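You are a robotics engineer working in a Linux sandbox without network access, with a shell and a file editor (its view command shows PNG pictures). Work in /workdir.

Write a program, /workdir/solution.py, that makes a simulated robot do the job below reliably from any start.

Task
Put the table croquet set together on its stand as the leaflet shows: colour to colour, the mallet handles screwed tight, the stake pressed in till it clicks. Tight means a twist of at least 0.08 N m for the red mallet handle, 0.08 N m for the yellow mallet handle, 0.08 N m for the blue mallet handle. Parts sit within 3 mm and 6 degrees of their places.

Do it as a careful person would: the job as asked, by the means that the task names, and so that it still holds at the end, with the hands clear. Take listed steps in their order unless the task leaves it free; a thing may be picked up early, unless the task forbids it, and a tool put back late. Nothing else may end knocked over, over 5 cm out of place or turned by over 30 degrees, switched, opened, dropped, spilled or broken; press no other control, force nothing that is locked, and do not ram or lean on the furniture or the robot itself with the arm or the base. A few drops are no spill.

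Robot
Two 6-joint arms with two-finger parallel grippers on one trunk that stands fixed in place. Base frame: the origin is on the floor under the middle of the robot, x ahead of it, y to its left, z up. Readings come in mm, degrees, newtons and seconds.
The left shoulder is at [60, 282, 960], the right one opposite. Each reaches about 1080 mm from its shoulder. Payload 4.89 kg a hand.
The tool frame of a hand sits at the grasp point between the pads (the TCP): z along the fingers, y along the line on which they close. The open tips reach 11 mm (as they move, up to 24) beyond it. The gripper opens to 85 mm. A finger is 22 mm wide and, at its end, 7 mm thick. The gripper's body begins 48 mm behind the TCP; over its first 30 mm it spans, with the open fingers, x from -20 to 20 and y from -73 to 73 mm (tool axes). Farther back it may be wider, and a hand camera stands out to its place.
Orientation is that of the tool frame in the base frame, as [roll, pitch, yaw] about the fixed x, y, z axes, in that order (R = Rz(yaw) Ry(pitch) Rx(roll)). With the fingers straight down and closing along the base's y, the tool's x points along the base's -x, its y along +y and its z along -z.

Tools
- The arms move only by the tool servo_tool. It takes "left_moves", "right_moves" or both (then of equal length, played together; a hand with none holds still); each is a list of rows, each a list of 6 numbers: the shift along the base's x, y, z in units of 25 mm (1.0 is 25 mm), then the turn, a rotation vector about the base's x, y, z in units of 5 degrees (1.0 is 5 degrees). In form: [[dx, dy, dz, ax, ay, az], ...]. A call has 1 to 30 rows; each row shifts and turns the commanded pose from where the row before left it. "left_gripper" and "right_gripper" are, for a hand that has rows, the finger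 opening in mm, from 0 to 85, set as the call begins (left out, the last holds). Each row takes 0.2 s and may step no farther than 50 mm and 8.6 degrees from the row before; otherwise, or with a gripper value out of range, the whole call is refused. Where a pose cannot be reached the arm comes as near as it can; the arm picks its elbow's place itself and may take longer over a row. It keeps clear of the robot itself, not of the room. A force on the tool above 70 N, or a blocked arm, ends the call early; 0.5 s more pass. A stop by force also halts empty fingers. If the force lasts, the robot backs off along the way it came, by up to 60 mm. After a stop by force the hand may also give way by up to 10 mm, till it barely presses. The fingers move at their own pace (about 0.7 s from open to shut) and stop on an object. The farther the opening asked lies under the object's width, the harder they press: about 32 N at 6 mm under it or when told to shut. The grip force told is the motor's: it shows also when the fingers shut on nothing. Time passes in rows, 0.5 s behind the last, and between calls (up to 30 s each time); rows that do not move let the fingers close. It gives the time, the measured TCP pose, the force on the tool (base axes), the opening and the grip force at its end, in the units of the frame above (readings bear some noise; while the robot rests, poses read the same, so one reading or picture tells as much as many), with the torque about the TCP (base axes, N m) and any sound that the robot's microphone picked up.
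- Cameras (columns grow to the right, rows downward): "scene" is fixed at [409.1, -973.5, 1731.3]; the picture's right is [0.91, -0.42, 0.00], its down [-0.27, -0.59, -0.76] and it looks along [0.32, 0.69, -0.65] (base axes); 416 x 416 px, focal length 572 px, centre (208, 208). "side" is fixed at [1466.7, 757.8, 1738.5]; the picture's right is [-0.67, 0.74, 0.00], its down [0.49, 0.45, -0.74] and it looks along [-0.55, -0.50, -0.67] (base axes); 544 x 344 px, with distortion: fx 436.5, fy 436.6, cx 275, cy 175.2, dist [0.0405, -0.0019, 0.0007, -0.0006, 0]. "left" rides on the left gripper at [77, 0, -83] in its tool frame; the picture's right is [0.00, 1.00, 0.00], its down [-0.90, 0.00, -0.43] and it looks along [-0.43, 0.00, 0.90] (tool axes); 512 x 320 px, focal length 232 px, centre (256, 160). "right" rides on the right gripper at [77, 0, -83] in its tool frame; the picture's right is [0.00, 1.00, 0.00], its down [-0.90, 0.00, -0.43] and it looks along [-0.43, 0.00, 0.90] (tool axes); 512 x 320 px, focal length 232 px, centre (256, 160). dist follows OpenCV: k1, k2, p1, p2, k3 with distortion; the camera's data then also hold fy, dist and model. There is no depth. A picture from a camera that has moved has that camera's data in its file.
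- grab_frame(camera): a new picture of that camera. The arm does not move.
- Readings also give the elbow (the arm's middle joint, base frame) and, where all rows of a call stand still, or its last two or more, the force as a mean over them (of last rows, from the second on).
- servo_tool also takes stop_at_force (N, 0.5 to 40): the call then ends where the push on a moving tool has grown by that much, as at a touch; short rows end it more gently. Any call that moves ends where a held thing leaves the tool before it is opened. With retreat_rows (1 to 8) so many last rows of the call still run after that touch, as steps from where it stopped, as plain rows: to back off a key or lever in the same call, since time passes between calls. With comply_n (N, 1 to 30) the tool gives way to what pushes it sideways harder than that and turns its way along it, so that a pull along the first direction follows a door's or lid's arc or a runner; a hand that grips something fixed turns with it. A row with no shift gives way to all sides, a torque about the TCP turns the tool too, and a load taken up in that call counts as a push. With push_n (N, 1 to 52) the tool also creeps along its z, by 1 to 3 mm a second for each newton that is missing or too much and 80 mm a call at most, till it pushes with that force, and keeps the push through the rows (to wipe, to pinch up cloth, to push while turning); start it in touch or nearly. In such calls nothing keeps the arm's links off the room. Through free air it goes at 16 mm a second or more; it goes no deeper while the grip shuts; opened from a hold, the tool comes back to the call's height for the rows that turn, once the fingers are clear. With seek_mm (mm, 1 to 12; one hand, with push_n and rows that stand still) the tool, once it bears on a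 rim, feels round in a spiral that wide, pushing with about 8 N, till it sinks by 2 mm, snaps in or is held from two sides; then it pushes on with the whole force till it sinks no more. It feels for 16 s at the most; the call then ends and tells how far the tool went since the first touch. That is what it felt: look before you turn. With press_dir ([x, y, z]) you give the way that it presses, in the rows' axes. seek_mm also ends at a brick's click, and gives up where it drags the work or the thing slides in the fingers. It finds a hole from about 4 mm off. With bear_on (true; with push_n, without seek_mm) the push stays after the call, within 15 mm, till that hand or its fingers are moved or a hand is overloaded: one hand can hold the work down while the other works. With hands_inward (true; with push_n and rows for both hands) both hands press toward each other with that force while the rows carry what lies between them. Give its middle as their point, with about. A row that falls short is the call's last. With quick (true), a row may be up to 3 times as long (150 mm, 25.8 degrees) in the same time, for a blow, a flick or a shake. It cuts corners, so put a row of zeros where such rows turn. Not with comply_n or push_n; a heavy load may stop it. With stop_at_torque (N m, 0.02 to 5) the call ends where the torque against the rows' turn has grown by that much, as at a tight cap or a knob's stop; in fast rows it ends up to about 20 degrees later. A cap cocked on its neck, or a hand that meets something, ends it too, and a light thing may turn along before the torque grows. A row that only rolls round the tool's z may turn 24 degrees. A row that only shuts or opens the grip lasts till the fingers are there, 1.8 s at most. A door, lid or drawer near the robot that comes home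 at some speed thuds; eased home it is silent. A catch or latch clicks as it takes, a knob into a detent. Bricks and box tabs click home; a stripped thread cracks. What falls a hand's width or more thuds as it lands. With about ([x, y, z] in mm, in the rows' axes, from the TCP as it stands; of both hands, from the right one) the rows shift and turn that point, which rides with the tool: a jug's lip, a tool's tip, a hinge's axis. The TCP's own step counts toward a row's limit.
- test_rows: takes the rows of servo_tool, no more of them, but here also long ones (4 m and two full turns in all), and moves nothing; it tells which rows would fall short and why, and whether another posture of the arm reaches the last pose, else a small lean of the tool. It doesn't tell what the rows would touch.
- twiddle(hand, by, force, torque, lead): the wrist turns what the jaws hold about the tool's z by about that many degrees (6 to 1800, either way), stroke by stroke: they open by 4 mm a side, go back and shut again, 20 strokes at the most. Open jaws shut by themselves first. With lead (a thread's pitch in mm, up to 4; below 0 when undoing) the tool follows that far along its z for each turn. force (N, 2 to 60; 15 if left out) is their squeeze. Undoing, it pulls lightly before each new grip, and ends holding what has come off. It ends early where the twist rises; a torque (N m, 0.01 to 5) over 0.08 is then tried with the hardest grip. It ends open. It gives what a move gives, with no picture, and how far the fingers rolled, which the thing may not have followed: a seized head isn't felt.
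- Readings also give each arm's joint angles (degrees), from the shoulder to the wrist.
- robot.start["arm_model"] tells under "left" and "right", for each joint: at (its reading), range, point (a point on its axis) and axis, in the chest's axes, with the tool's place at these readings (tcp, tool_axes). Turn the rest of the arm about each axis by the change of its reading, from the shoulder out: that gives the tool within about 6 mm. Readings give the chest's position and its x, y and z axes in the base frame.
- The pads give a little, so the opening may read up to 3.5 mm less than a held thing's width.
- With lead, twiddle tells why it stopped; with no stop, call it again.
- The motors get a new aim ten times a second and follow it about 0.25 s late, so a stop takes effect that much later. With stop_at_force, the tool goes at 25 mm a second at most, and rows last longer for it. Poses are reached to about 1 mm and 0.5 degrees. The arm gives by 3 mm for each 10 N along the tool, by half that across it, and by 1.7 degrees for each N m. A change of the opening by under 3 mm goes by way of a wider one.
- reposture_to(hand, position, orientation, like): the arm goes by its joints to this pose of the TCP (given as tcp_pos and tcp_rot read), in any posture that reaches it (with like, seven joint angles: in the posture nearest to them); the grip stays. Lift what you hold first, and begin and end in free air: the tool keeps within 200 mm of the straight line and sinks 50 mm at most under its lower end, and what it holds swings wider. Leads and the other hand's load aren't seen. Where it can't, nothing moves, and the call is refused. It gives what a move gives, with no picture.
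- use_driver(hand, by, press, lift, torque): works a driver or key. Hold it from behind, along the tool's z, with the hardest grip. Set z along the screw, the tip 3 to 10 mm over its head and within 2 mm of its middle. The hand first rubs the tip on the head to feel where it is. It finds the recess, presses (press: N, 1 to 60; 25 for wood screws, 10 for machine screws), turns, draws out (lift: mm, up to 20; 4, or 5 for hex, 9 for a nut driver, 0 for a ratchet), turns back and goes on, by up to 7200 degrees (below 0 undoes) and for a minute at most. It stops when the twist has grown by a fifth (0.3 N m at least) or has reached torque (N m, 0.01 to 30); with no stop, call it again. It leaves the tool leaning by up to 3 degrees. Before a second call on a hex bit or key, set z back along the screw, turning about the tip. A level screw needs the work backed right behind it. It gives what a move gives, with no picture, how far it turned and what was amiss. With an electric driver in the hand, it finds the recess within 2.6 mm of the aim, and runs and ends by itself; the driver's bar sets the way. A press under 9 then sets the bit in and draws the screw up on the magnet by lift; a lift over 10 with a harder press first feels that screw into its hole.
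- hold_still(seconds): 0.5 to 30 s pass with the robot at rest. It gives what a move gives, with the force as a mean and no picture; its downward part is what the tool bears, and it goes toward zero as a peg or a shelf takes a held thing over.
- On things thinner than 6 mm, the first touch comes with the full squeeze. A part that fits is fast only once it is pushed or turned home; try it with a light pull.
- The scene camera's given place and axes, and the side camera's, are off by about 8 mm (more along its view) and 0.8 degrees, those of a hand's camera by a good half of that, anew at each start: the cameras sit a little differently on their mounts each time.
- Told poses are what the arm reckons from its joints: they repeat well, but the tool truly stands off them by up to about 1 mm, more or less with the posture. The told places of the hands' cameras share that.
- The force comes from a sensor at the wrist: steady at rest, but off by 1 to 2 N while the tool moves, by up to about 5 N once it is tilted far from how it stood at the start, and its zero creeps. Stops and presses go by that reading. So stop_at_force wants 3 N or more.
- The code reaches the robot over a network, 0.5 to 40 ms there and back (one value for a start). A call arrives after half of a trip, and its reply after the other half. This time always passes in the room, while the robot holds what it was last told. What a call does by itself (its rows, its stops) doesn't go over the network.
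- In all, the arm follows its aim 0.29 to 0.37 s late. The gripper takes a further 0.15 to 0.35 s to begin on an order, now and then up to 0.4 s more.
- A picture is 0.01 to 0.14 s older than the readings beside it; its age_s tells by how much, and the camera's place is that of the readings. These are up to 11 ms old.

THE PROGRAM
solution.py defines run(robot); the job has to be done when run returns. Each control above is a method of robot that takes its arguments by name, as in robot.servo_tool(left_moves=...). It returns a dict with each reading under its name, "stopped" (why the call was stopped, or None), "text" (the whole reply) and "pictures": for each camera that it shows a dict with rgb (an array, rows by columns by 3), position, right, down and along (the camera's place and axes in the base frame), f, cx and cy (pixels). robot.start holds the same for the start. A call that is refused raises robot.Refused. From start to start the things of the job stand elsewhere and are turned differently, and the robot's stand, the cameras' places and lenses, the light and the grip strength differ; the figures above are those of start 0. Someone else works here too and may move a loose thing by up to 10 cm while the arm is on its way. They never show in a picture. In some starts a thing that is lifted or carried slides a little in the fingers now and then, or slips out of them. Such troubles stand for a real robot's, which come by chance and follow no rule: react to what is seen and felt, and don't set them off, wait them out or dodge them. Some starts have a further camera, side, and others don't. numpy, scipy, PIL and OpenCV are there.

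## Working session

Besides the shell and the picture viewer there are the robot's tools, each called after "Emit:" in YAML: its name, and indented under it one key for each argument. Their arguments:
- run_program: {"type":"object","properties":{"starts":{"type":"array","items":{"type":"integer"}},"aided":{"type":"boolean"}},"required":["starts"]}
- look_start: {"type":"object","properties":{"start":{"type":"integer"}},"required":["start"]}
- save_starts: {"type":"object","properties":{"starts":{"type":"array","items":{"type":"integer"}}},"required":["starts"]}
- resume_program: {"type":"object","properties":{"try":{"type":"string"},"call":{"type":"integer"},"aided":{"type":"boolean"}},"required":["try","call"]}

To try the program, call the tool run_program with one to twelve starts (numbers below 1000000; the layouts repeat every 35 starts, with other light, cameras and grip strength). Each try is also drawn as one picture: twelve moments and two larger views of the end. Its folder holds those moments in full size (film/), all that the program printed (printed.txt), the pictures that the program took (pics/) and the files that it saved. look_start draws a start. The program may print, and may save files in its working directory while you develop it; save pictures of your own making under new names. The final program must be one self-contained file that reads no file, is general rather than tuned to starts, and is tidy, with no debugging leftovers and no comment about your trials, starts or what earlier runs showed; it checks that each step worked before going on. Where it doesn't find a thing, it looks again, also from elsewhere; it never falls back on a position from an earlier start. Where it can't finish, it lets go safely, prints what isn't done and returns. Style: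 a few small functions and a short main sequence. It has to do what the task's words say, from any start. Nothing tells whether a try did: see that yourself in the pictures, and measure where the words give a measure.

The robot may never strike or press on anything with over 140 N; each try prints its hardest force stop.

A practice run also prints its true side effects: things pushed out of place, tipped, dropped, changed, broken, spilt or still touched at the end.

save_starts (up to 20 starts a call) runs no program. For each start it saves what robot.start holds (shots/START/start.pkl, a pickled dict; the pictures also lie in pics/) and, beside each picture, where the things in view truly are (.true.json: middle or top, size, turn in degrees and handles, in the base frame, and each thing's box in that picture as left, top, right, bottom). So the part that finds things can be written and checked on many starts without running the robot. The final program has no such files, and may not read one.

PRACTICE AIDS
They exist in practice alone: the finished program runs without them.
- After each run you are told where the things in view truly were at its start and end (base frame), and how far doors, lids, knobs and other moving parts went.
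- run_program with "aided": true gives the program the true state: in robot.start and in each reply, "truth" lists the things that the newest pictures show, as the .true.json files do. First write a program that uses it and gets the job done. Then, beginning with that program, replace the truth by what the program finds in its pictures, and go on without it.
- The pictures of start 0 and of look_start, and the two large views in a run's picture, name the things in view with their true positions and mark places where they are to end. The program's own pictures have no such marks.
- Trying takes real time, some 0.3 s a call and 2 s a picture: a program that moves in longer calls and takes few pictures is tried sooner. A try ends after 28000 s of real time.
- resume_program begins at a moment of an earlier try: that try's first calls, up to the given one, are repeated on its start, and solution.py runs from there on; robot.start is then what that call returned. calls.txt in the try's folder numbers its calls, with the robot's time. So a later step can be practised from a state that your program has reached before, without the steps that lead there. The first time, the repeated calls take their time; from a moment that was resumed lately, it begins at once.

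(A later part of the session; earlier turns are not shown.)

Emit:
run_program:
  starts: [112,118,154,163,116,114]
  aided: true

```text
start 112: the program ran to its end; ended at 877 s after 320 calls; force stops 0; side effects: none; picture: runs/023_start112/film.png
truly, at the start (base frame, mm): croquet stand middle [747.0, 29.0, 758.0], turned 150.0 degrees; red mallet head middle [612.0, 500.0, 759.0], turned 149.0 degrees; red croquet ball middle [882.0, 335.0, 764.0], turned 8.0 degrees; yellow mallet head middle [680.0, 218.0, 753.0], turned -63.0 degrees; yellow croquet ball middle [752.0, 378.0, 764.0], turned -60.0 degrees; blue mallet head middle [799.0, 224.0, 753.0], turned 107.0 degrees; blue croquet ball middle [824.0, 328.0, 764.0], turned -95.0 degrees; wire hoop middle [679.0, -185.0, 782.0], turned -90.0 degrees; wire hoop middle [754.0, -185.0, 782.0], turned -90.0 degrees; wire hoop middle [678.0, -295.0, 782.0], turned -90.0 degrees; wire hoop middle [754.0, -295.0, 782.0], turned -90.0 degrees; red mallet handle middle [865.0, -270.0, 849.0], turned -90.0 degrees; yellow mallet handle middle [865.0, -150.0, 849.0], turned -90.0 degrees; blue mallet handle middle [865.0, -210.0, 849.0], turned -90.0 degrees; striped stake middle [865.0, -330.0, 803.0], turned -90.0 degrees; croquet parts board middle [775.0, 420.0, 746.0], turned -90.0 degrees
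truly, at the end (base frame, mm): croquet stand middle [747.0, 29.0, 758.0], turned 150.0 degrees; red mallet head middle [799.0, -58.0, 773.0], turned -28.0 degrees; red croquet ball middle [826.0, -10.0, 778.0], turned -22.0 degrees; yellow mallet head middle [722.0, -15.0, 773.0], turned -28.0 degrees; yellow croquet ball middle [750.0, 34.0, 778.0], turned -90.0 degrees; blue mallet head middle [645.0, 29.0, 773.0], turned 152.0 degrees; blue croquet ball middle [674.0, 78.0, 778.0], turned -125.0 degrees; wire hoop middle [816.0, 54.0, 794.0], turned -30.0 degrees; wire hoop middle [867.0, 27.0, 794.0], turned 151.0 degrees; wire hoop middle [684.0, 131.0, 794.0], turned 150.0 degrees; wire hoop middle [736.0, 104.0, 794.0], turned -30.0 degrees; red mallet handle middle [799.0, -58.0, 875.0], turned -77.0 degrees; yellow mallet handle middle [722.0, -15.0, 875.0], turned -79.0 degrees; blue mallet handle middle [645.0, 29.0, 875.0], turned -60.0 degrees; striped stake middle [776.0, 79.0, 816.0], turned -59.0 degrees; croquet parts board middle [775.0, 420.0, 746.0], turned -90.0 degrees
red mallet head: no grip both takes and places it
Not done: []

start 118: the program ran to its end; ended at 951 s after 386 calls; force stops 0; side effects: none; picture: runs/023_start118/film.png
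truly, at the start (base frame, mm): croquet stand middle [840.0, -14.0, 758.0], turned 6.0 degrees; red mallet head middle [786.0, 276.0, 758.0], turned -55.0 degrees; red croquet ball middle [623.0, 229.0, 756.0], turned 73.0 degrees; yellow mallet head middle [754.0, 202.0, 753.0], turned -172.0 degrees; yellow croquet ball middle [910.0, 211.0, 756.0], turned 22.0 degrees; blue mallet head middle [886.0, 500.0, 761.0], turned 167.0 degrees; blue croquet ball middle [599.0, 494.0, 756.0], turned -165.0 degrees; wire hoop middle [679.0, -185.0, 782.0], turned -90.0 degrees; wire hoop middle [754.0, -185.0, 782.0], turned -90.0 degrees; wire hoop middle [678.0, -295.0, 782.0], turned -90.0 degrees; wire hoop middle [754.0, -295.0, 782.0], turned -90.0 degrees; red mallet handle middle [865.0, -270.0, 849.0], turned -90.0 degrees; yellow mallet handle middle [865.0, -150.0, 849.0], turned -90.0 degrees; blue mallet handle middle [865.0, -210.0, 849.0], turned -90.0 degrees; striped stake middle [865.0, -330.0, 803.0], turned -90.0 degrees; croquet parts board middle [775.0, -240.0, 751.0], turned -90.0 degrees
truly, at the end (base frame, mm): croquet stand middle [738.0, 2.0, 758.0], turned 6.0 degrees; red mallet head middle [646.0, 42.0, 773.0], turned 7.0 degrees; red croquet ball middle [651.0, -14.0, 778.0], turned 49.0 degrees; yellow mallet head middle [733.0, 51.0, 773.0], turned -173.0 degrees; yellow croquet ball middle [739.0, -4.0, 778.0], turned -2.0 degrees; blue mallet head middle [821.0, 61.0, 773.0], turned 7.0 degrees; blue croquet ball middle [826.0, 5.0, 778.0], turned 50.0 degrees; wire hoop middle [698.0, -60.0, 794.0], turned 6.0 degrees; wire hoop middle [640.0, -69.0, 794.0], turned 6.0 degrees; wire hoop middle [849.0, -43.0, 794.0], turned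 6.0 degrees; wire hoop middle [791.0, -50.0, 794.0], turned 6.0 degrees; red mallet handle middle [646.0, 42.0, 875.0], turned -45.0 degrees; yellow mallet handle middle [733.0, 51.0, 875.0], turned -81.0 degrees; blue mallet handle middle [821.0, 61.0, 875.0], turned -67.0 degrees; striped stake middle [865.0, -330.0, 803.0], turned -90.0 degrees; croquet parts board middle [775.0, -240.0, 751.0], turned -90.0 degrees
blue mallet head: no grip both takes and places it
blue mallet head: the head is not where it was
blue mallet head: no grip both takes and places it
blue mallet head: no grip both takes and places it
ABORT no grip both takes and places it
_path>.Trouble: no grip both takes and places it

During handling of the above exception, another exception occurred:

Traceback (most recent call last):
  File "solution.py", line 1187, in run
    try: main(Spy(robot))
         ~~~~^^^^^^^^^^^^
  File "solution.py", line 1141, in run
    persist(bench, part)
    ~~~~~~~^^^^^^^^^^^^^
  File "solution.py", line 1122, in persist
    return install(bench, part)
  File "solution.py", line 1236, in g
    if len(_fails) >= _MAXFAIL: print('ABORT', e); raise _Abort()
                                                   ^^^^^^^^^^^^^^
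<run_path>._Abort

start 154: the program ran to its end; ended at 302 s after 156 calls; force stops 0; side effects: none; picture: runs/023_start154/film.png
truly, at the start (base frame, mm): croquet stand middle [829.0, 168.0, 758.0], turned 111.0 degrees; red mallet head middle [756.0, 428.0, 761.0], turned 42.0 degrees; red croquet ball middle [895.0, 369.0, 764.0], turned 81.0 degrees; yellow mallet head middle [709.0, 564.0, 761.0], turned 10.0 degrees; yellow croquet ball middle [666.0, 57.0, 756.0], turned -121.0 degrees; blue mallet head middle [662.0, 496.0, 761.0], turned -28.0 degrees; blue croquet ball middle [960.0, 488.0, 764.0], turned -95.0 degrees; wire hoop middle [730.0, -128.0, 782.0], turned -93.0 degrees; wire hoop middle [805.0, -132.0, 782.0], turned -93.0 degrees; wire hoop middle [724.0, -238.0, 782.0], turned -93.0 degrees; wire hoop middle [798.0, -242.0, 782.0], turned -93.0 degrees; red mallet handle middle [911.0, -224.0, 849.0], turned -93.0 degrees; yellow mallet handle middle [918.0, -104.0, 849.0], turned -93.0 degrees; blue mallet handle middle [915.0, -164.0, 849.0], turned -93.0 degrees; striped stake middle [908.0, -284.0, 803.0], turned -93.0 degrees; croquet parts board middle [823.0, -188.0, 751.0], turned -93.0 degrees
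truly, at the end (base frame, mm): croquet stand middle [829.0, 168.0, 758.0], turned 111.0 degrees; red mallet head middle [814.0, 69.0, 773.0], turned -69.0 degrees; red croquet ball middle [895.0, 369.0, 764.0], turned 81.0 degrees; yellow mallet head middle [783.0, 150.0, 773.0], turned -69.0 degrees; yellow croquet ball middle [666.0, 57.0, 756.0], turned -121.0 degrees; blue mallet head middle [661.0, 491.0, 760.0], turned -25.0 degrees; blue croquet ball middle [960.0, 488.0, 764.0], turned -95.0 degrees; wire hoop middle [730.0, -128.0, 782.0], turned -93.0 degrees; wire hoop middle [805.0, -132.0, 782.0], turned -93.0 degrees; wire hoop middle [724.0, -238.0, 782.0], turned -93.0 degrees; wire hoop middle [798.0, -242.0, 782.0], turned -93.0 degrees; red mallet handle middle [911.0, -224.0, 849.0], turned -93.0 degrees; yellow mallet handle middle [918.0, -104.0, 849.0], turned -93.0 degrees; blue mallet handle middle [915.0, -164.0, 849.0], turned -93.0 degrees; striped stake middle [908.0, -284.0, 803.0], turned -93.0 degrees; croquet parts board middle [815.0, 468.0, 746.0], turned -89.0 degrees
blue mallet head: it slipped out of the fingers
blue mallet head: the pictures of it disagree
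blue mallet head: the pictures of it disagree
blue mallet head: the pictures of it disagree
ABORT the pictures of it disagree

<run_path>.Trouble: the pictures of it disagree

During handling of the above exception, another exception occurred:

Traceback (most recent call last):
  File "solution.py", line 1187, in run
    try: main(Spy(robot))
         ~~~~^^^^^^^^^^^^
  File "solution.py", line 1141, in run
    persist(bench, part)
    ~~~~~~~^^^^^^^^^^^^^
  File "solution.py", line 1122, in persist
    return install(bench, part)
  File "solution.py", line 1236, in g
    if len(_fails) >= _MAXFAIL: print('ABORT', e); raise _Abort()
                                                   ^^^^^^^^^^^^^^
<run_path>._Abort

start 163: the program ran to its end; ended at 854 s after 341 calls; force stops 0; side effects: none; picture: runs/023_start163/film.png
truly, at the start (base frame, mm): croquet stand middle [763.0, 85.0, 758.0], turned -23.0 degrees; red mallet head middle [909.0, 259.0, 761.0], turned -154.0 degrees; red croquet ball middle [627.0, 397.0, 764.0], turned -175.0 degrees; yellow mallet head middle [607.0, 272.0, 757.0], turned 81.0 degrees; yellow croquet ball middle [858.0, 385.0, 764.0], turned 177.0 degrees; blue mallet head middle [679.0, 520.0, 753.0], turned -3.0 degrees; blue croquet ball middle [794.0, 271.0, 764.0], turned -12.0 degrees; wire hoop middle [675.0, -225.0, 782.0], turned -96.0 degrees; wire hoop middle [749.0, -233.0, 782.0], turned -96.0 degrees; wire hoop middle [664.0, -335.0, 782.0], turned -96.0 degrees; wire hoop middle [739.0, -342.0, 782.0], turned -96.0 degrees; red mallet handle middle [852.0, -328.0, 849.0], turned -96.0 degrees; yellow mallet handle middle [863.0, -209.0, 849.0], turned -96.0 degrees; blue mallet handle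 middle [858.0, -268.0, 849.0], turned -96.0 degrees; striped stake middle [846.0, -388.0, 803.0], turned -96.0 degrees; croquet parts board middle [765.0, -290.0, 751.0], turned -96.0 degrees
truly, at the end (base frame, mm): croquet stand middle [733.0, 11.0, 758.0], turned 5.0 degrees; red mallet head middle [641.0, 53.0, 773.0], turned -174.0 degrees; red croquet ball middle [645.0, -3.0, 778.0], turned -171.0 degrees; yellow mallet head middle [729.0, 61.0, 773.0], turned 6.0 degrees; yellow croquet ball middle [733.0, 5.0, 778.0], turned -176.0 degrees; blue mallet head middle [816.0, 68.0, 773.0], turned 6.0 degrees; blue croquet ball middle [821.0, 12.0, 778.0], turned -8.0 degrees; wire hoop middle [842.0, -40.0, 794.0], turned 5.0 degrees; wire hoop middle [633.0, -55.0, 794.0], turned 5.0 degrees; wire hoop middle [784.0, -42.0, 794.0], turned 4.0 degrees; wire hoop middle [691.0, -53.0, 794.0], turned 5.0 degrees; red mallet handle middle [641.0, 53.0, 875.0], turned -54.0 degrees; yellow mallet handle middle [729.0, 61.0, 875.0], turned -77.0 degrees; blue mallet handle middle [816.0, 68.0, 875.0], turned -52.0 degrees; striped stake middle [738.0, -47.0, 816.0], turned -76.0 degrees; croquet parts board middle [775.0, 370.0, 746.0], turned -90.0 degrees
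Not done: []

start 116: the program ran to its end; ended at 1163 s after 444 calls; force stops 0; side effects: none; picture: runs/023_start116/film.png
truly, at the start (base frame, mm): croquet stand middle [830.0, -30.0, 758.0], turned -179.0 degrees; red mallet head middle [689.0, 271.0, 761.0], turned -78.0 degrees; red croquet ball middle [817.0, 119.0, 756.0], turned 17.0 degrees; yellow mallet head middle [824.0, 295.0, 761.0], turned 95.0 degrees; yellow croquet ball middle [702.0, 95.0, 756.0], turned 8.0 degrees; blue mallet head middle [926.0, 315.0, 761.0], turned -138.0 degrees; blue croquet ball middle [868.0, 486.0, 764.0], turned 14.0 degrees; wire hoop middle [729.0, -235.0, 782.0], turned -90.0 degrees; wire hoop middle [804.0, -235.0, 782.0], turned -90.0 degrees; wire hoop middle [728.0, -345.0, 782.0], turned -90.0 degrees; wire hoop middle [803.0, -345.0, 782.0], turned -90.0 degrees; red mallet handle middle [915.0, -320.0, 849.0], turned -90.0 degrees; yellow mallet handle middle [915.0, -200.0, 849.0], turned -90.0 degrees; blue mallet handle middle [915.0, -260.0, 849.0], turned -90.0 degrees; striped stake middle [915.0, -380.0, 803.0], turned -90.0 degrees; croquet parts board middle [828.0, 367.0, 746.0], turned -90.0 degrees
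truly, at the end (base frame, mm): croquet stand middle [800.0, -13.0, 758.0], turned 136.0 degrees; red mallet head middle [829.0, -110.0, 773.0], turned -43.0 degrees; red croquet ball middle [867.0, -70.0, 778.0], turned 27.0 degrees; yellow mallet head middle [765.0, -49.0, 773.0], turned 138.0 degrees; yellow croquet ball middle [804.0, -9.0, 778.0], turned 6.0 degrees; blue mallet head middle [702.0, 12.0, 773.0], turned 138.0 degrees; blue croquet ball middle [740.0, 52.0, 778.0], turned -62.0 degrees; wire hoop middle [792.0, 210.0, 742.0], turned 180.0 degrees; wire hoop middle [917.0, -43.0, 794.0], turned 136.0 degrees; wire hoop middle [806.0, 62.0, 794.0], turned -44.0 degrees; wire hoop middle [874.0, -3.0, 794.0], turned -44.0 degrees; red mallet handle middle [829.0, -110.0, 875.0], turned -61.0 degrees; yellow mallet handle middle [765.0, -49.0, 875.0], turned -65.0 degrees; blue mallet handle middle [702.0, 12.0, 875.0], turned -56.0 degrees; striped stake middle [915.0, -381.0, 803.0], turned -90.0 degrees; croquet parts board middle [828.0, 367.0, 746.0], turned -90.0 degrees
truly, parts that move: kettle switch turns from 0 (shut) to 14 (open) degrees: 0 at the start, 0 to 0 on the way, 0 at the end
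yellow ball: no grip both takes and places it
hoop 4: the hoop is not where it was
hoop 4: it does not sit in its place
hoop 4: no grip both takes and places it
ABORT no grip both takes and places it
_path>.Trouble: no grip both takes and places it

During handling of the above exception, another exception occurred:

Traceback (most recent call last):
  File "solution.py", line 1187, in run
    try: main(Spy(robot))
         ~~~~^^^^^^^^^^^^
  File "solution.py", line 1141, in run
    persist(bench, part)
    ~~~~~~~^^^^^^^^^^^^^
  File "solution.py", line 1122, in persist
    return install(bench, part)
  File "solution.py", line 1236, in g
    if len(_fails) >= _MAXFAIL: print('ABORT', e); raise _Abort()
                                                   ^^^^^^^^^^^^^^
<run_path>._Abort

start 114: the program ran to its end; ended at 939 s after 405 calls; force stops 0; side effects: none; picture: runs/023_start114/film.png
truly, at the start (base frame, mm): croquet stand middle [861.0, 108.0, 758.0], turned 90.0 degrees; red mallet head middle [680.0, 294.0, 753.0], turned -23.0 degrees; red croquet ball middle [647.0, 617.0, 756.0], turned 115.0 degrees; yellow mallet head middle [613.0, 502.0, 758.0], turned -100.0 degrees; yellow croquet ball middle [725.0, 138.0, 756.0], turned 130.0 degrees; blue mallet head middle [650.0, 215.0, 753.0], turned -135.0 degrees; blue croquet ball middle [750.0, 522.0, 764.0], turned -42.0 degrees; wire hoop middle [677.0, -127.0, 782.0], turned -92.0 degrees; wire hoop middle [752.0, -130.0, 782.0], turned -92.0 degrees; wire hoop middle [673.0, -237.0, 782.0], turned -92.0 degrees; wire hoop middle [748.0, -240.0, 782.0], turned -92.0 degrees; red mallet handle middle [860.0, -219.0, 849.0], turned -92.0 degrees; yellow mallet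 handle middle [865.0, -99.0, 849.0], turned -92.0 degrees; blue mallet handle middle [862.0, -159.0, 849.0], turned -92.0 degrees; striped stake middle [858.0, -279.0, 803.0], turned -92.0 degrees; croquet parts board middle [775.0, 470.0, 746.0], turned -90.0 degrees
truly, at the end (base frame, mm): croquet stand middle [680.0, 93.0, 758.0], turned 90.0 degrees; red mallet head middle [631.0, 5.0, 773.0], turned -88.0 degrees; red croquet ball middle [687.0, 5.0, 778.0], turned 29.0 degrees; yellow mallet head middle [630.0, 93.0, 773.0], turned -88.0 degrees; yellow croquet ball middle [686.0, 93.0, 778.0], turned 130.0 degrees; blue mallet head middle [630.0, 180.0, 773.0], turned 92.0 degrees; blue croquet ball middle [686.0, 181.0, 778.0], turned -74.0 degrees; wire hoop middle [737.0, 46.0, 794.0], turned -90.0 degrees; wire hoop middle [740.0, -12.0, 794.0], turned -89.0 degrees; wire hoop middle [471.0, -1558.0, 2.0], turned -97.0 degrees; wire hoop middle [739.0, 140.0, 794.0], turned -90.0 degrees; red mallet handle middle [631.0, 5.0, 875.0], turned -57.0 degrees; yellow mallet handle middle [630.0, 93.0, 875.0], turned -74.0 degrees; blue mallet handle middle [630.0, 180.0, 875.0], turned -73.0 degrees; striped stake middle [858.0, -279.0, 803.0], turned -92.0 degrees; croquet parts board middle [775.0, 470.0, 746.0], turned -90.0 degrees
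hoop 4: it did not go in
hoop 4: it slipped out of the fingers
hoop 4: no grip both takes and places it
hoop 4: the hoop is not where it was
ABORT no grip both takes and places it
_path>.Trouble: no grip both takes and places it

During handling of the above exception, another exception occurred:

Traceback (most recent call last):
  File "solution.py", line 1187, in run
    try: main(Spy(robot))
         ~~~~^^^^^^^^^^^^
  File "solution.py", line 1141, in run
    persist(bench, part)
    ~~~~~~~^^^^^^^^^^^^^
  File "solution.py", line 1122, in persist
    return install(bench, part)
  File "solution.py", line 1236, in g
    if len(_fails) >= _MAXFAIL: print('ABORT', e); raise _Abort()
                                                   ^^^^^^^^^^^^^^
<run_path>._Abort
```

```bash
cd /workdir/dev; wc -l src/*.py; cat src/a_geometry.py src/b_vision.py
```

```text
  199 src/a_geometry.py
  249 src/b_vision.py
  273 src/c_motion.py
  148 src/d_find.py
  279 src/e_job.py
 1148 total
"""Put the table croquet set together on its stand, in the order of the leaflet.

Lengths are in mm and angles in degrees. A pose is a 4 x 4 matrix in the base frame.
Things are found by fitting the outlines of their shapes to the hand cameras' pictures.
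"""
import copy
import itertools
import re
from dataclasses import dataclass

import cv2
import numpy as np
from numpy.linalg import inv, norm
from scipy.spatial.transform import Rotation

TABLE = 740.0
WORK_AREA = np.array([[570, -680], [1090, 680]])
COLOURS = ("red", "yellow", "blue")


class Trouble(Exception):
    """A step did not work out."""


# ------------------------------------------------------------------ geometry

def shift(x=0.0, y=0.0, z=0.0):
    pose = np.eye(4)
    pose[:3, 3] = x, y, z
    return pose


def turn(x=0.0, y=0.0, z=0.0):
    pose = np.eye(4)
    pose[:3, :3] = cv2.Rodrigues(np.radians([x, y, z], dtype=float))[0]
    return pose


def carried(pose, points):
    """Points of a body's own frame, with the body at a pose (or at each of many)."""
    return points @ pose[..., :3, :3].swapaxes(-1, -2) + pose[..., None, :3, 3]


def step(start, end):
    """The shift and the rotation vector from one pose to another."""
    rotation = Rotation.from_matrix(end[:3, :3] @ start[:3, :3].T)
    return end[:3, 3] - start[:3, 3], rotation.as_rotvec(degrees=True)


def angle(a, b):
    """The angle between unit vectors."""
    return np.degrees(np.arccos(np.clip((a * b).sum(-1), -1, 1)))


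def spins(count):
    return np.array([turn(z=360 * i / count) for i in range(count)])


def lathe(*profile):
    """Points on a body that is round about z, from pairs of radius and height."""
    return np.vstack([carried(spins(32), np.array([[r, 0, z]]))[:, 0] for r, z in profile])


def slab(a, b, corner, *heights):
    """Points on a rectangle with round corners and half sides a and b, at some heights."""
    arc = np.radians([0, 30, 60, 90])
    return np.array([[i * (a - corner + corner * np.cos(t)), j * (b - corner + corner * np.sin(t)), z]
                     for i in (-1, 1) for j in (-1, 1) for t in arc for z in heights])


def beads(blocks):
    """Spheres (x, y, z, radius) that fill blocks given as middle and half sides."""
    spheres = []
    for block in blocks:
        radius = min(block[3:])
        lines = [c + np.linspace(radius - h, h - radius, 1 + int(np.ceil(2 * (h - radius) / max(radius, 6))))
                 for c, h in zip(block[:3], block[3:])]
        spheres += [(*point, radius) for point in itertools.product(*lines)]
    return np.array(spheres)


UP = np.array([0, 0, 1.0])
DOWN = turn(y=180)


# ------------------------------------------------------------------ the parts

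@dataclass(eq=False)
class Part:
    name: str
    kind: str
    pieces: list        # convex shapes as (points, paint); a later one covers an earlier one
    probes: list        # (point, paint) for the coarse search, which starts from the first
    blocks: list        # middle and half sides, for keeping clear
    rests: list         # ways it may lie: (attitude, height of the first probe over the table, yaws to try)
    twins: np.ndarray   # turns that leave it the same
    grips: list         # (tool pose in its frame, width, cost)
    seat: np.ndarray = None     # its place in the stand's frame
    girth: float = 0.0          # how far from the z axis its probes show
    touches: list = None        # like grips, for the work on it once it is in its seat
    pose: np.ndarray = None     # where it was last seen
    mounted: bool = False       # it is on the stand
    clicked: bool = False
    done: bool = False
    width: float = 0.0          # between the fingers, when held

    def centre(self, pose=None):
        return carried(self.pose if pose is None else pose, np.array([self.blocks[0][:3]], float))[..., 0, :]

    def anchor(self, pose):
        return carried(pose, np.array([self.probes[0][0]], float))[..., 0, :]


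def grips(height, yaw, width, backs, cost=0):
    """Holds on a point of the z axis; a positive lean brings the camera on top."""
    return [(shift(z=height) @ turn(z=yaw) @ DOWN @ turn(y=lean) @ shift(z=-back), width, cost + 2 * i + abs(lean) / 15)
            for lean in range(-30, 91, 15) for i, back in enumerate(backs)]


def make_stand():
    base = np.vstack([slab(135, 77.5, 2, 1, 18.5), slab(133.5, 76, 1, 20)])
    pieces, probes = [(base, "wood")], [((0, 34, 27), "yellow")]
    blocks, holds = [(0, 0, 10, 135, 77.5, 10), (0, -58, 28, 131, 5, 8)], []
    for u, colour in zip((-88, 0, 88), COLOURS):
        pieces += [(slab(37.8, 17.8, 0.1, 20, 29.3) + (u, 50, 0), colour),
                   (lathe((12.7, 20), (12.7, 24)) + (u, -6, 0), colour)]
        probes += [((u + i, v, 27), colour) for i, v in ((-25, 34), (25, 34), (-25, 66), (25, 66), (-10, -6), (10, -6))]
        probes += [((u + i, -30, 20), "wood") for i in (-30, 30)]
        blocks += [(u, 50, 24.7, 37.8, 17.8, 4.7)]
        holds += [(shift(u, 50) @ hold, width, cost + abs(u) / 20) for hold, width, cost in grips(24, 0, 35.6, (21,))]
    pieces += [(lathe((2.4, 36)) + (i * u, -58, 0), "hole") for u in (26, 68, 84, 126) for i in (-1, 1)]
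    probes += [((u, v, 20), "wood") for u in (-105, -47, 47, 105) for v in (-70, -45)]
    holds += [(shift(y=50) @ turn(z=180) @ shift(y=-50) @ hold, width, cost) for hold, width, cost in holds]
    return Part("stand", "stand", pieces, probes, blocks, [(np.eye(4), 27, 90)], spins(1), holds)


def make_head(colour, u):
    body = carried(turn(y=90), np.vstack([slab(12.9, 12.9, 5, -31, 31), slab(11.2, 11.2, 4, -33, 33)]))
    probes = [((x, y, 3), colour) for x, y in ((0, 0), (0, -9), (0, 9), (-16, -7), (-16, 7), (16, -7), (16, 7), (-30, 0), (30, 0))]
    rests = [(np.eye(4), 19, 24), (turn(y=90), 36, 12)]
    holds = grips(0, 0, 26, (20, 24)) + grips(0, 90, 66, (13, 17, 21), cost=12)
    return Part(f"{colour} mallet head", "head", [(body, colour), (lathe((5.3, 13)), "hole")], probes,
                [(0, 0, 0, 33, 13, 13)], rests, spins(2), holds, shift(u, 50, 33))


def make_ball(colour, u):
    body = lathe(*[(16.1 * np.cos(t), 16.1 * np.sin(t)) for t in np.radians(np.arange(-85, 86, 10))])
    probes = [((0, 0, 0), colour)] + [(point, colour) for point in lathe((11, 0))[::4]]
    twins = np.array([spin @ turn(y=lean) for spin in spins(12) for lean in (0, 15, 30, -15, -30)])
    return Part(f"{colour} ball", "ball", [(body, colour)], probes, [(0, 0, 0, 16, 16, 16)], [(np.eye(4), 20, 1)], twins,
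                [(DOWN @ shift(z=-back), 32, back - 13) for back in (13, 18)], shift(u, -6, 38))


def make_handle(colour, u):
    pieces = [(lathe((7.5, 12), (7.5, 15)), "pale"), (lathe((6, 15), (6, 142)), "pale"),
              (lathe((6.5, 142), (8, 145), (8, 199), (6, 202)), colour)]
    probes = [((0, 0, z), colour) for z in (172, 147, 155, 163, 181, 189, 197)] + [((0, 0, z), "pale") for z in (130, 105, 80)]
    rests = [(np.eye(4), 180, 1), (turn(y=90), 14, 72)]
    return Part(f"{colour} mallet handle", "handle", pieces, probes, [(0, 0, 101, 8, 8, 101)], rests, spins(24),
                grips(178, 0, 16, (10, 18, 22, 26)), shift(u, 50, 43), 7, [(shift(z=196) @ DOWN, 34, 0)])


def make_hoop(number, u):
    leg = lathe((0.5, 0), (1.5, 1), (1.5, 60))
    bar = carried(shift(z=66.5) @ turn(y=90), lathe((1.5, -14), (1.5, 14)))
    pieces = [(leg + (21, 0, 0), "wire"), (leg - (21, 0, 0), "wire"), (bar, "wire")]
    probes = [((x, 0, 66.5), "white") for x in (0, -15, -8, 8, 15)] + [((x, 0, z), "wire") for x in (-21, 21) for z in (56, 42, 28)]
    rests = [(np.eye(4), 74.5, 48), (turn(x=90), 7, 48)]
    return Part(f"hoop {number}", "hoop", pieces, probes, [(0, 0, 34, 22.5, 1.5, 34)], rests, spins(2),
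                grips(54, 90, 45, (15, 21, 25, 28)), shift(u, -58, 20), 0, grips(66.5, 0, 24, (17.5,)))


def make_stake():
    bands = ((15, 62, "pale"), (62, 71, "blue band"), (75, 84, "yellow"), (88, 97, "red band"))
    pieces = [(lathe((7, low), (7, high)), paint) for low, high, paint in bands] + [(lathe((7, 97), (7, 99), (3, 108)), "pale")]
    probes = [((0, 0, z), paint) for z, paint in ((92.5, "red band"), (79.5, "yellow"), (66.5, "blue band"), (45, "pale"), (102, "pale"))]
    rests = [(np.eye(4), 101.5, 1), (turn(y=90), 13, 36)]
    return Part("stake", "stake", pieces, probes, [(0, 0, 54, 7, 7, 54)], rests, spins(24),
                grips(86, 0, 14, (12, 19, 23, 27)), shift(0, -58, 22), 7, grips(108, 0, 0, (24,)))


def make_parts():
    """The parts, in the order of the leaflet's steps."""
    parts = [make(colour, u) for make in (make_head, make_ball, make_handle) for colour, u in zip(COLOURS, (-88, 0, 88))]
    return parts + [make_hoop(i + 1, u) for i, u in enumerate((-105, -47, 47, 105))] + [make_stake()]


def finger_blocks(opening):
    """Both fingers in the tool frame; their tips swing forward as they close."""
    tip = 24.3 - 57 * (1 - np.sqrt(1 - (opening / 114 - 0.105) ** 2))
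    inner = opening / 2
    return [block for s in (-1, 1) for block in (
        (0, s * (inner + 3.6), tip - 19, 11, 3.6, 19),
        (0, s * (inner + 7), tip - 29, 11, 7, 14),
        (0, s * (inner + 14), tip - 57, 14, 14, 14))]


HAND_BLOCKS = [(0, 0, -70, 22, 62, 22), (0, 0, -150, 42, 42, 70), (52, 0, -108, 30, 14, 14), (82, 0, -93, 27, 27, 27)]


# ------------------------------------------------------------------ seeing

def ramp(value, width):
    return np.clip(0.5 + value / width, 0, 1).astype(np.float32)


def peaks(image, width):
    """How far an image rises in spots and lines that are narrower than a width."""
    return cv2.morphologyEx(image, cv2.MORPH_TOPHAT, np.ones((width, width), np.uint8))


def sample(image, pixels):
    flat = pixels.reshape(-1, 2).astype(np.float32)
    rows = np.vstack([flat, np.zeros((-len(flat) % 512, 2), np.float32)]).reshape(-1, 512, 2)
    values = cv2.remap(image, rows, None, cv2.INTER_LINEAR, borderMode=cv2.BORDER_REPLICATE)
    return values.reshape(-1, *image.shape[2:])[:len(flat)].reshape(pixels.shape[:-1] + image.shape[2:])


def table_grid(pitch):
    """Points on the table top, as rows along x and columns along y."""
    x, y = np.meshgrid(*[np.arange(low, high, pitch) for low, high in WORK_AREA.T], indexing="ij")
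    return np.stack([x, y, np.full(x.shape, TABLE)], -1)


class View:
    """A picture of a hand camera, with a map for each paint."""

    def __init__(self, picture, tool, opening, mount, tint=None):
        self.rgb = cv2.GaussianBlur(picture["rgb"].astype(np.float32), (0, 0), 0.6)
        self.focal, self.centre = picture["f"], np.array([picture["cx"], picture["cy"]]) - 0.5
        told = shift(*picture["position"])
        told[:3, :3] = Rotation.from_matrix(np.array([picture["right"], picture["down"], picture["along"]]).T).as_matrix()
        self.camera, self.tool = told @ mount, tool
        self.open = np.zeros(self.rgb.shape[:2], np.float32)
        self.open[3:-3, 3:-3] = 1
        for block in finger_blocks(opening) + [(0, 0, -60, 20, 70, 12)]:
            self.hide(carried(tool, slab(*block[3:5], 0.1, -block[5], block[5]) + block[:3]))
        light = np.log(self.rgb + 4)
        hue = light[..., :2] - light[..., 1:]
        self.tint = self.table_tint(hue) if tint is None else tint
        a, b = np.moveaxis(np.float32(hue - self.tint), -1, 0)
        wire = int(np.clip(700 / max(self.camera[2, 3] - 830, 1), 2, 6))
        ridge = peaks(light[..., 2], 11)
        ridge -= 0.03 * cv2.medianBlur(np.uint8(100 * ridge.clip(0, 2)), 21)  # a speckled floor has no wires
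        white = ramp(ridge - 0.08, 0.2) * ramp(0.25 - abs(b - 0.05), 0.15) * ramp(0.2 - abs(a), 0.15)
        shaded = ramp(peaks(-a, 11) - 0.1, 0.1) * ramp(0.3 - abs(b - 0.15), 0.15) * ramp(0.2 - abs(a - 0.05), 0.15)
        patches = cv2.dilate(cv2.blur(white, (4 * wire + 3,) * 2), np.ones((4 * wire + 3,) * 2, np.uint8))
        red, blue = a - 0.5 * b, -b - 0.5 * a
        self.paint = {
            "red": ramp(red - 0.5, 0.3),
            "yellow": ramp(b - 0.7 * a - 0.5, 0.3) * ramp(0.5 - a, 0.2),
            "blue": ramp(blue - 0.25, 0.3),
            "red band": np.maximum(ramp(red - 0.5, 0.3), ramp(peaks(red, 7) - 0.17, 0.15)),
            "blue band": np.maximum(ramp(blue - 0.25, 0.3), ramp(peaks(blue, 7) - 0.25, 0.2)),
            "wood": ramp(a - 0.07, 0.15),
            "table": ramp(0.06 - a, 0.1) * ramp(b - 0.05, 0.1) * ramp(light[..., 1] - 3.9, 0.3),
            "pale": ramp(b - 0.3 - 0.3 * a, 0.15) * ramp(0.85 - b, 0.2) * ramp(a - 0.08, 0.1),
            "white": white * ramp(0.55 - patches, 0.1),
            "wire": np.maximum(white, shaded),
            "hole": ramp(peaks(-np.log(self.rgb.max(2) + 4), 29) - 0.3, 0.3)}
        self.blot = {name: cv2.dilate(paint, np.ones((3, 3), np.uint8)) for name, paint in self.paint.items()}

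    def table_tint(self, hue):
        """The camera's colour cast, from the green table top."""
        pixels = self.project(table_grid(10).reshape(-1, 3))
        hues = sample(hue, pixels[sample(self.open, pixels) > 0.9])
        green = hues[abs(hues[:, 0] - np.percentile(hues[:, 0], 25)) < 0.05]
        return np.median(green, 0) - (-0.05, 0.18)

    def project(self, points, camera=None):
        camera = self.camera if camera is None else camera
        local = (points - camera[:3, 3]) @ camera[:3, :3]
        return self.centre + self.focal * local[..., :2] / np.maximum(local[..., 2:], 5)

    def hide(self, points):
        """Leave out the part of the picture that a convex shape covers."""
        corners = cv2.convexHull(np.int32(self.project(points).round()))
        cv2.fillConvexPoly(self.open, corners, 0)
        cv2.polylines(self.open, [corners], True, 0, 2)

    def without(self, parts):
        """This picture with some parts left out."""
        view = copy.copy(self)
        view.open = self.open.copy()
        for part in parts:
            for points, _ in part.pieces:
                view.hide(carried(part.pose, points))
        return view

    def spots(self, paint, height):
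        """Points at a height over the work area that show a paint, about 3 mm apart."""
        rows, columns = np.nonzero(self.paint[paint] * self.open > 0.55)
        rays = np.c_[(np.c_[columns, rows] - self.centre) / self.focal, np.ones(len(rows))] @ self.camera[:3, :3].T
        rays = rays[rays[:, 2] < -0.4]
        points = self.camera[:3, 3] + rays * (height - self.camera[2, 3]) / rays[:, 2:]
        points = points[((points[:, :2] > WORK_AREA[0]) & (points[:, :2] < WORK_AREA[1])).all(1)]
        return points[np.unique((points[:, :2] / 3).round() @ (1000, 1), return_index=True)[1]]

    def outward(self, part, poses):
        """For poses of a round part, the way from its axis to the side that the camera sees."""
        way, axis = self.camera[:3, 3] - part.anchor(poses), poses[:, :3, 2]
        way -= axis * (way * axis).sum(1, keepdims=True)
        return part.girth * way / (norm(way, axis=1, keepdims=True) + 1e-6)

    def edges(self, part, pose, camera, reach):
        """Points of a part's visible outlines with their normals, and how far out the picture has an edge (or nan)."""
        found = [np.zeros((0, 7))]
        covered = np.zeros(self.open.shape, np.float32)
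        for points, paint in part.pieces[::-1]:
            if paint == "hole" and pose[:3, 2] @ (camera[:3, 3] - pose[:3, 3]) < 40:
                continue
            points, normals = outline(points, self.project(carried(pose, points), camera))
            pixels = self.project(carried(pose, points), camera)
            seen = sample(self.open, pixels + 2 * normals) * sample(self.open, pixels) - sample(covered, pixels + normals) > 0.9
            cv2.fillConvexPoly(covered, np.int32(16 * pixels), 1, shift=4)
            if seen.any():
                offset = self.nearest_edge(pixels[seen], normals[seen], paint, reach)
                found.append(np.c_[points[seen], normals[seen], (pixels * normals).sum(1)[seen] + offset, offset])
        return np.vstack(found)

    def nearest_edge(self, pixels, normals, paint, reach):
        """How far along each normal a paint ends in an edge of the picture (or nan)."""
        offsets = np.arange(-reach - 2, reach + 2.1, 0.5)
        across = pixels[:, None] + offsets[:, None] * normals[:, None]
        inside, colour = sample(self.paint[paint], across), sample(self.rgb, across)
        slope = norm(colour[:, 5:-3] - colour[:, 3:-5], axis=2)
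        gate = np.maximum(inside[:, :-8], inside[:, 2:-6]) * (1 - 0.7 * inside[:, 8:])
        peak = (slope >= np.roll(slope, 1, 1)) & (slope > np.roll(slope, -1, 1)) & (slope > 5) & (gate > 0.25)
        peak[:, [0, -1]] = False
        merit = peak * gate * np.sqrt(slope) * np.exp(-0.5 * (offsets[4:-4] / reach) ** 2)
        best, each = merit.argmax(1).clip(1, slope.shape[1] - 2), np.arange(len(pixels))
        before, at, after = (slope[each, best + i] for i in (-1, 0, 1))
        offset = offsets[4:-4][best] + 0.25 * (after - before) / np.maximum(2 * at - before - after, 1e-3)
        return np.where(merit.max(1) > 0, offset, np.nan)


def outline(points, pixels):
    """Evenly spread points on the outline of a convex shape, with its outward normals in the picture."""
    corners = cv2.convexHull(pixels.astype(np.float32), returnPoints=False).ravel()
    following = np.roll(corners, -1)
    sides = pixels[following] - pixels[corners]
    lengths = norm(sides, axis=1) + 1e-9
    starts = np.r_[0, np.cumsum(lengths)]
    along = np.linspace(0, starts[-1], int(np.clip(starts[-1] / 2.5, 8, 200)), endpoint=False)
    k = np.searchsorted(starts, along, "right") - 1
    share = ((along - starts[k]) / lengths[k])[:, None]
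    return points[corners[k]] * (1 - share) + points[following[k]] * share, sides[k, ::-1] * (1, -1) / lengths[k, None]


def fit(views, part, pose, pivot, spread, reaches=(9, 5, 2, 2), seen=None):
    """Move a part about a pivot till its outlines lie on the pictures' edges.

    spread holds the likely shifts and turns in the pivot's axes; six more free the camera's mount too.
    seen holds a first pose for each picture, where these differ. Gives the pose and the change of the mount."""
    spread = np.r_[spread, np.zeros(12 - len(spread))]
    free, local = np.eye(12)[spread > 0] * spread, inv(pivot) @ pose

    def unpack(x):
        x = x @ free
        return pivot @ shift(*x[:3]) @ turn(*x[3:6]) @ local, shift(*x[6:9]) @ turn(*x[9:])

    def misses(x):
        pose, mount = unpack(x)
        return np.concatenate([(view.project(carried(pose, e[:, :3]), view.camera @ mount) * e[:, 3:5]).sum(1) - e[:, 5]
                               for view, e in zip(views, edges)])

    x, unit = np.zeros(len(free)), np.eye(len(free))
    for reach in reaches:
        pose, mount = unpack(x)
        edges = [view.edges(part, start, view.camera @ mount, reach) for view, start in zip(views, seen or [pose] * len(views))]
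        edges, seen = [e[np.isfinite(e[:, 6])] for e in edges], None
        for _ in range(3):
            miss = misses(x)
            slopes = np.stack([(misses(x + 1e-3 * one) - miss) / 1e-3 for one in unit], 1)
            weighted = 0.4 * slopes.T / (1 + (miss / (0.25 * reach)) ** 2)
            x = x - np.linalg.solve(weighted @ slopes + unit, weighted @ miss + x)
    return unpack(x)


def painted(views, part, poses):
    """For each pose, the share of a part's probes that show their paint; near pictures count more."""
    total, count = np.zeros(len(poses)), np.zeros(len(poses))
    for view in views:
        points = carried(poses, np.array([point for point, _ in part.probes], float)) + view.outward(part, poses)[:, None]
        weight = np.minimum(1, 480 / norm(points[:, 0] - view.camera[:3, 3], axis=1)) ** 4
        for pixels, (_, paint) in zip(view.project(points).swapaxes(0, 1), part.probes):
            seen = weight * sample(view.open, pixels)
            total += seen * sample(view.blot[paint], pixels)
            count += seen
    return total / np.maximum(count, min(0.4 * len(part.probes), 5))


def match(views, part, pose):
    """How well a part at a pose agrees with the pictures, from 0 to 1."""
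    offsets = np.concatenate([view.edges(part, pose, view.camera, 2)[:, 6] for view in views])
    return np.nansum(np.exp(-0.5 * offsets ** 2)) / max(len(offsets), 12) * painted(views, part, pose[None])[0]


def likeliest(views, part, poses, margin=0.07):
    """The pose that matches best and its score. The first stands unless another is clearly better."""
    scores = np.array([match(views, part, pose) for pose in poses])
    best = scores.argmax() if scores.max() > scores[0] + margin else 0
    return poses[best], scores[best]


def refine(views, part, pose):
    """The pose of a free part and its score, from a rough pose. It most likely lies or stands level."""
    pivot = shift(*part.anchor(pose))
    if part.kind in ("stand", "ball"):
        return likeliest(views, part, [fit(views, part, pose, pivot, (8, 8, 0, 0, 0, 4) if part.kind == "stand" else (8, 8, 3, 0, 0, 0))[0]])
    axis = pose[:3, abs(pose[2, :3]).argmax()]
    tilt = np.cross(axis * np.sign(axis[2]), UP)
    level = pivot @ turn(*tilt / (norm(tilt) + 1e-9) * np.degrees(np.arcsin(norm(tilt)))) @ inv(pivot) @ pose
    if part.kind != "head" and pose[2, 2] > 0.9:
        return likeliest(views, part, [fit(views, part, level, pivot, (6, 6, 0, 0.4, 0.4, 8))[0]])
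    poses = [fit(views, part, level, pivot, (6, 6, 3, 0.3, 0.3, 8))[0], fit(views, part, pose, pivot, (6, 6, 4, 8, 8, 8))[0]]
    return likeliest(views, part, poses)


def over(stand, points, margin=0):
    return (abs(carried(inv(stand), points)[..., :2]) < np.add((135, 77.5), margin)).all(-1)


def guesses(views, part, stand, count=6):
    """Rough poses at which a part's probes show their paints, the best first and apart from each other."""
    anchor, paint = part.probes[0]
    poses = [np.zeros((0, 4, 4))]
    for view, (attitude, height, yaws) in itertools.product(views, part.rests):
        spots = view.spots(paint, TABLE + height)
        if stand is not None:
            raised = view.spots(paint, TABLE + height + 18)
            spots = np.vstack([spots[~over(stand, spots)], raised[over(stand, raised)]])
        if len(spots):
            spots = spots[::1 + len(spots) * yaws // 25000]
            turned = np.tile(spins(yaws) @ attitude @ shift(*-np.array(anchor)), (len(spots), 1, 1))
            turned[:, :3, 3] += np.repeat(spots, yaws, 0)
            turned[:, :3, 3] -= view.outward(part, turned)
            poses.append(turned[np.argsort(-painted([view], part, turned))[:600]])
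    poses = np.concatenate(poses)
    if not len(poses):
        return
    merit, middles = painted(views, part, poses), part.centre(poses)
    for _ in range(count):
        best = merit.argmax()
        if merit[best] < 0.45:
            return
        yield poses[best]
        merit[norm(middles - middles[best], axis=1) < 14] = 0
```

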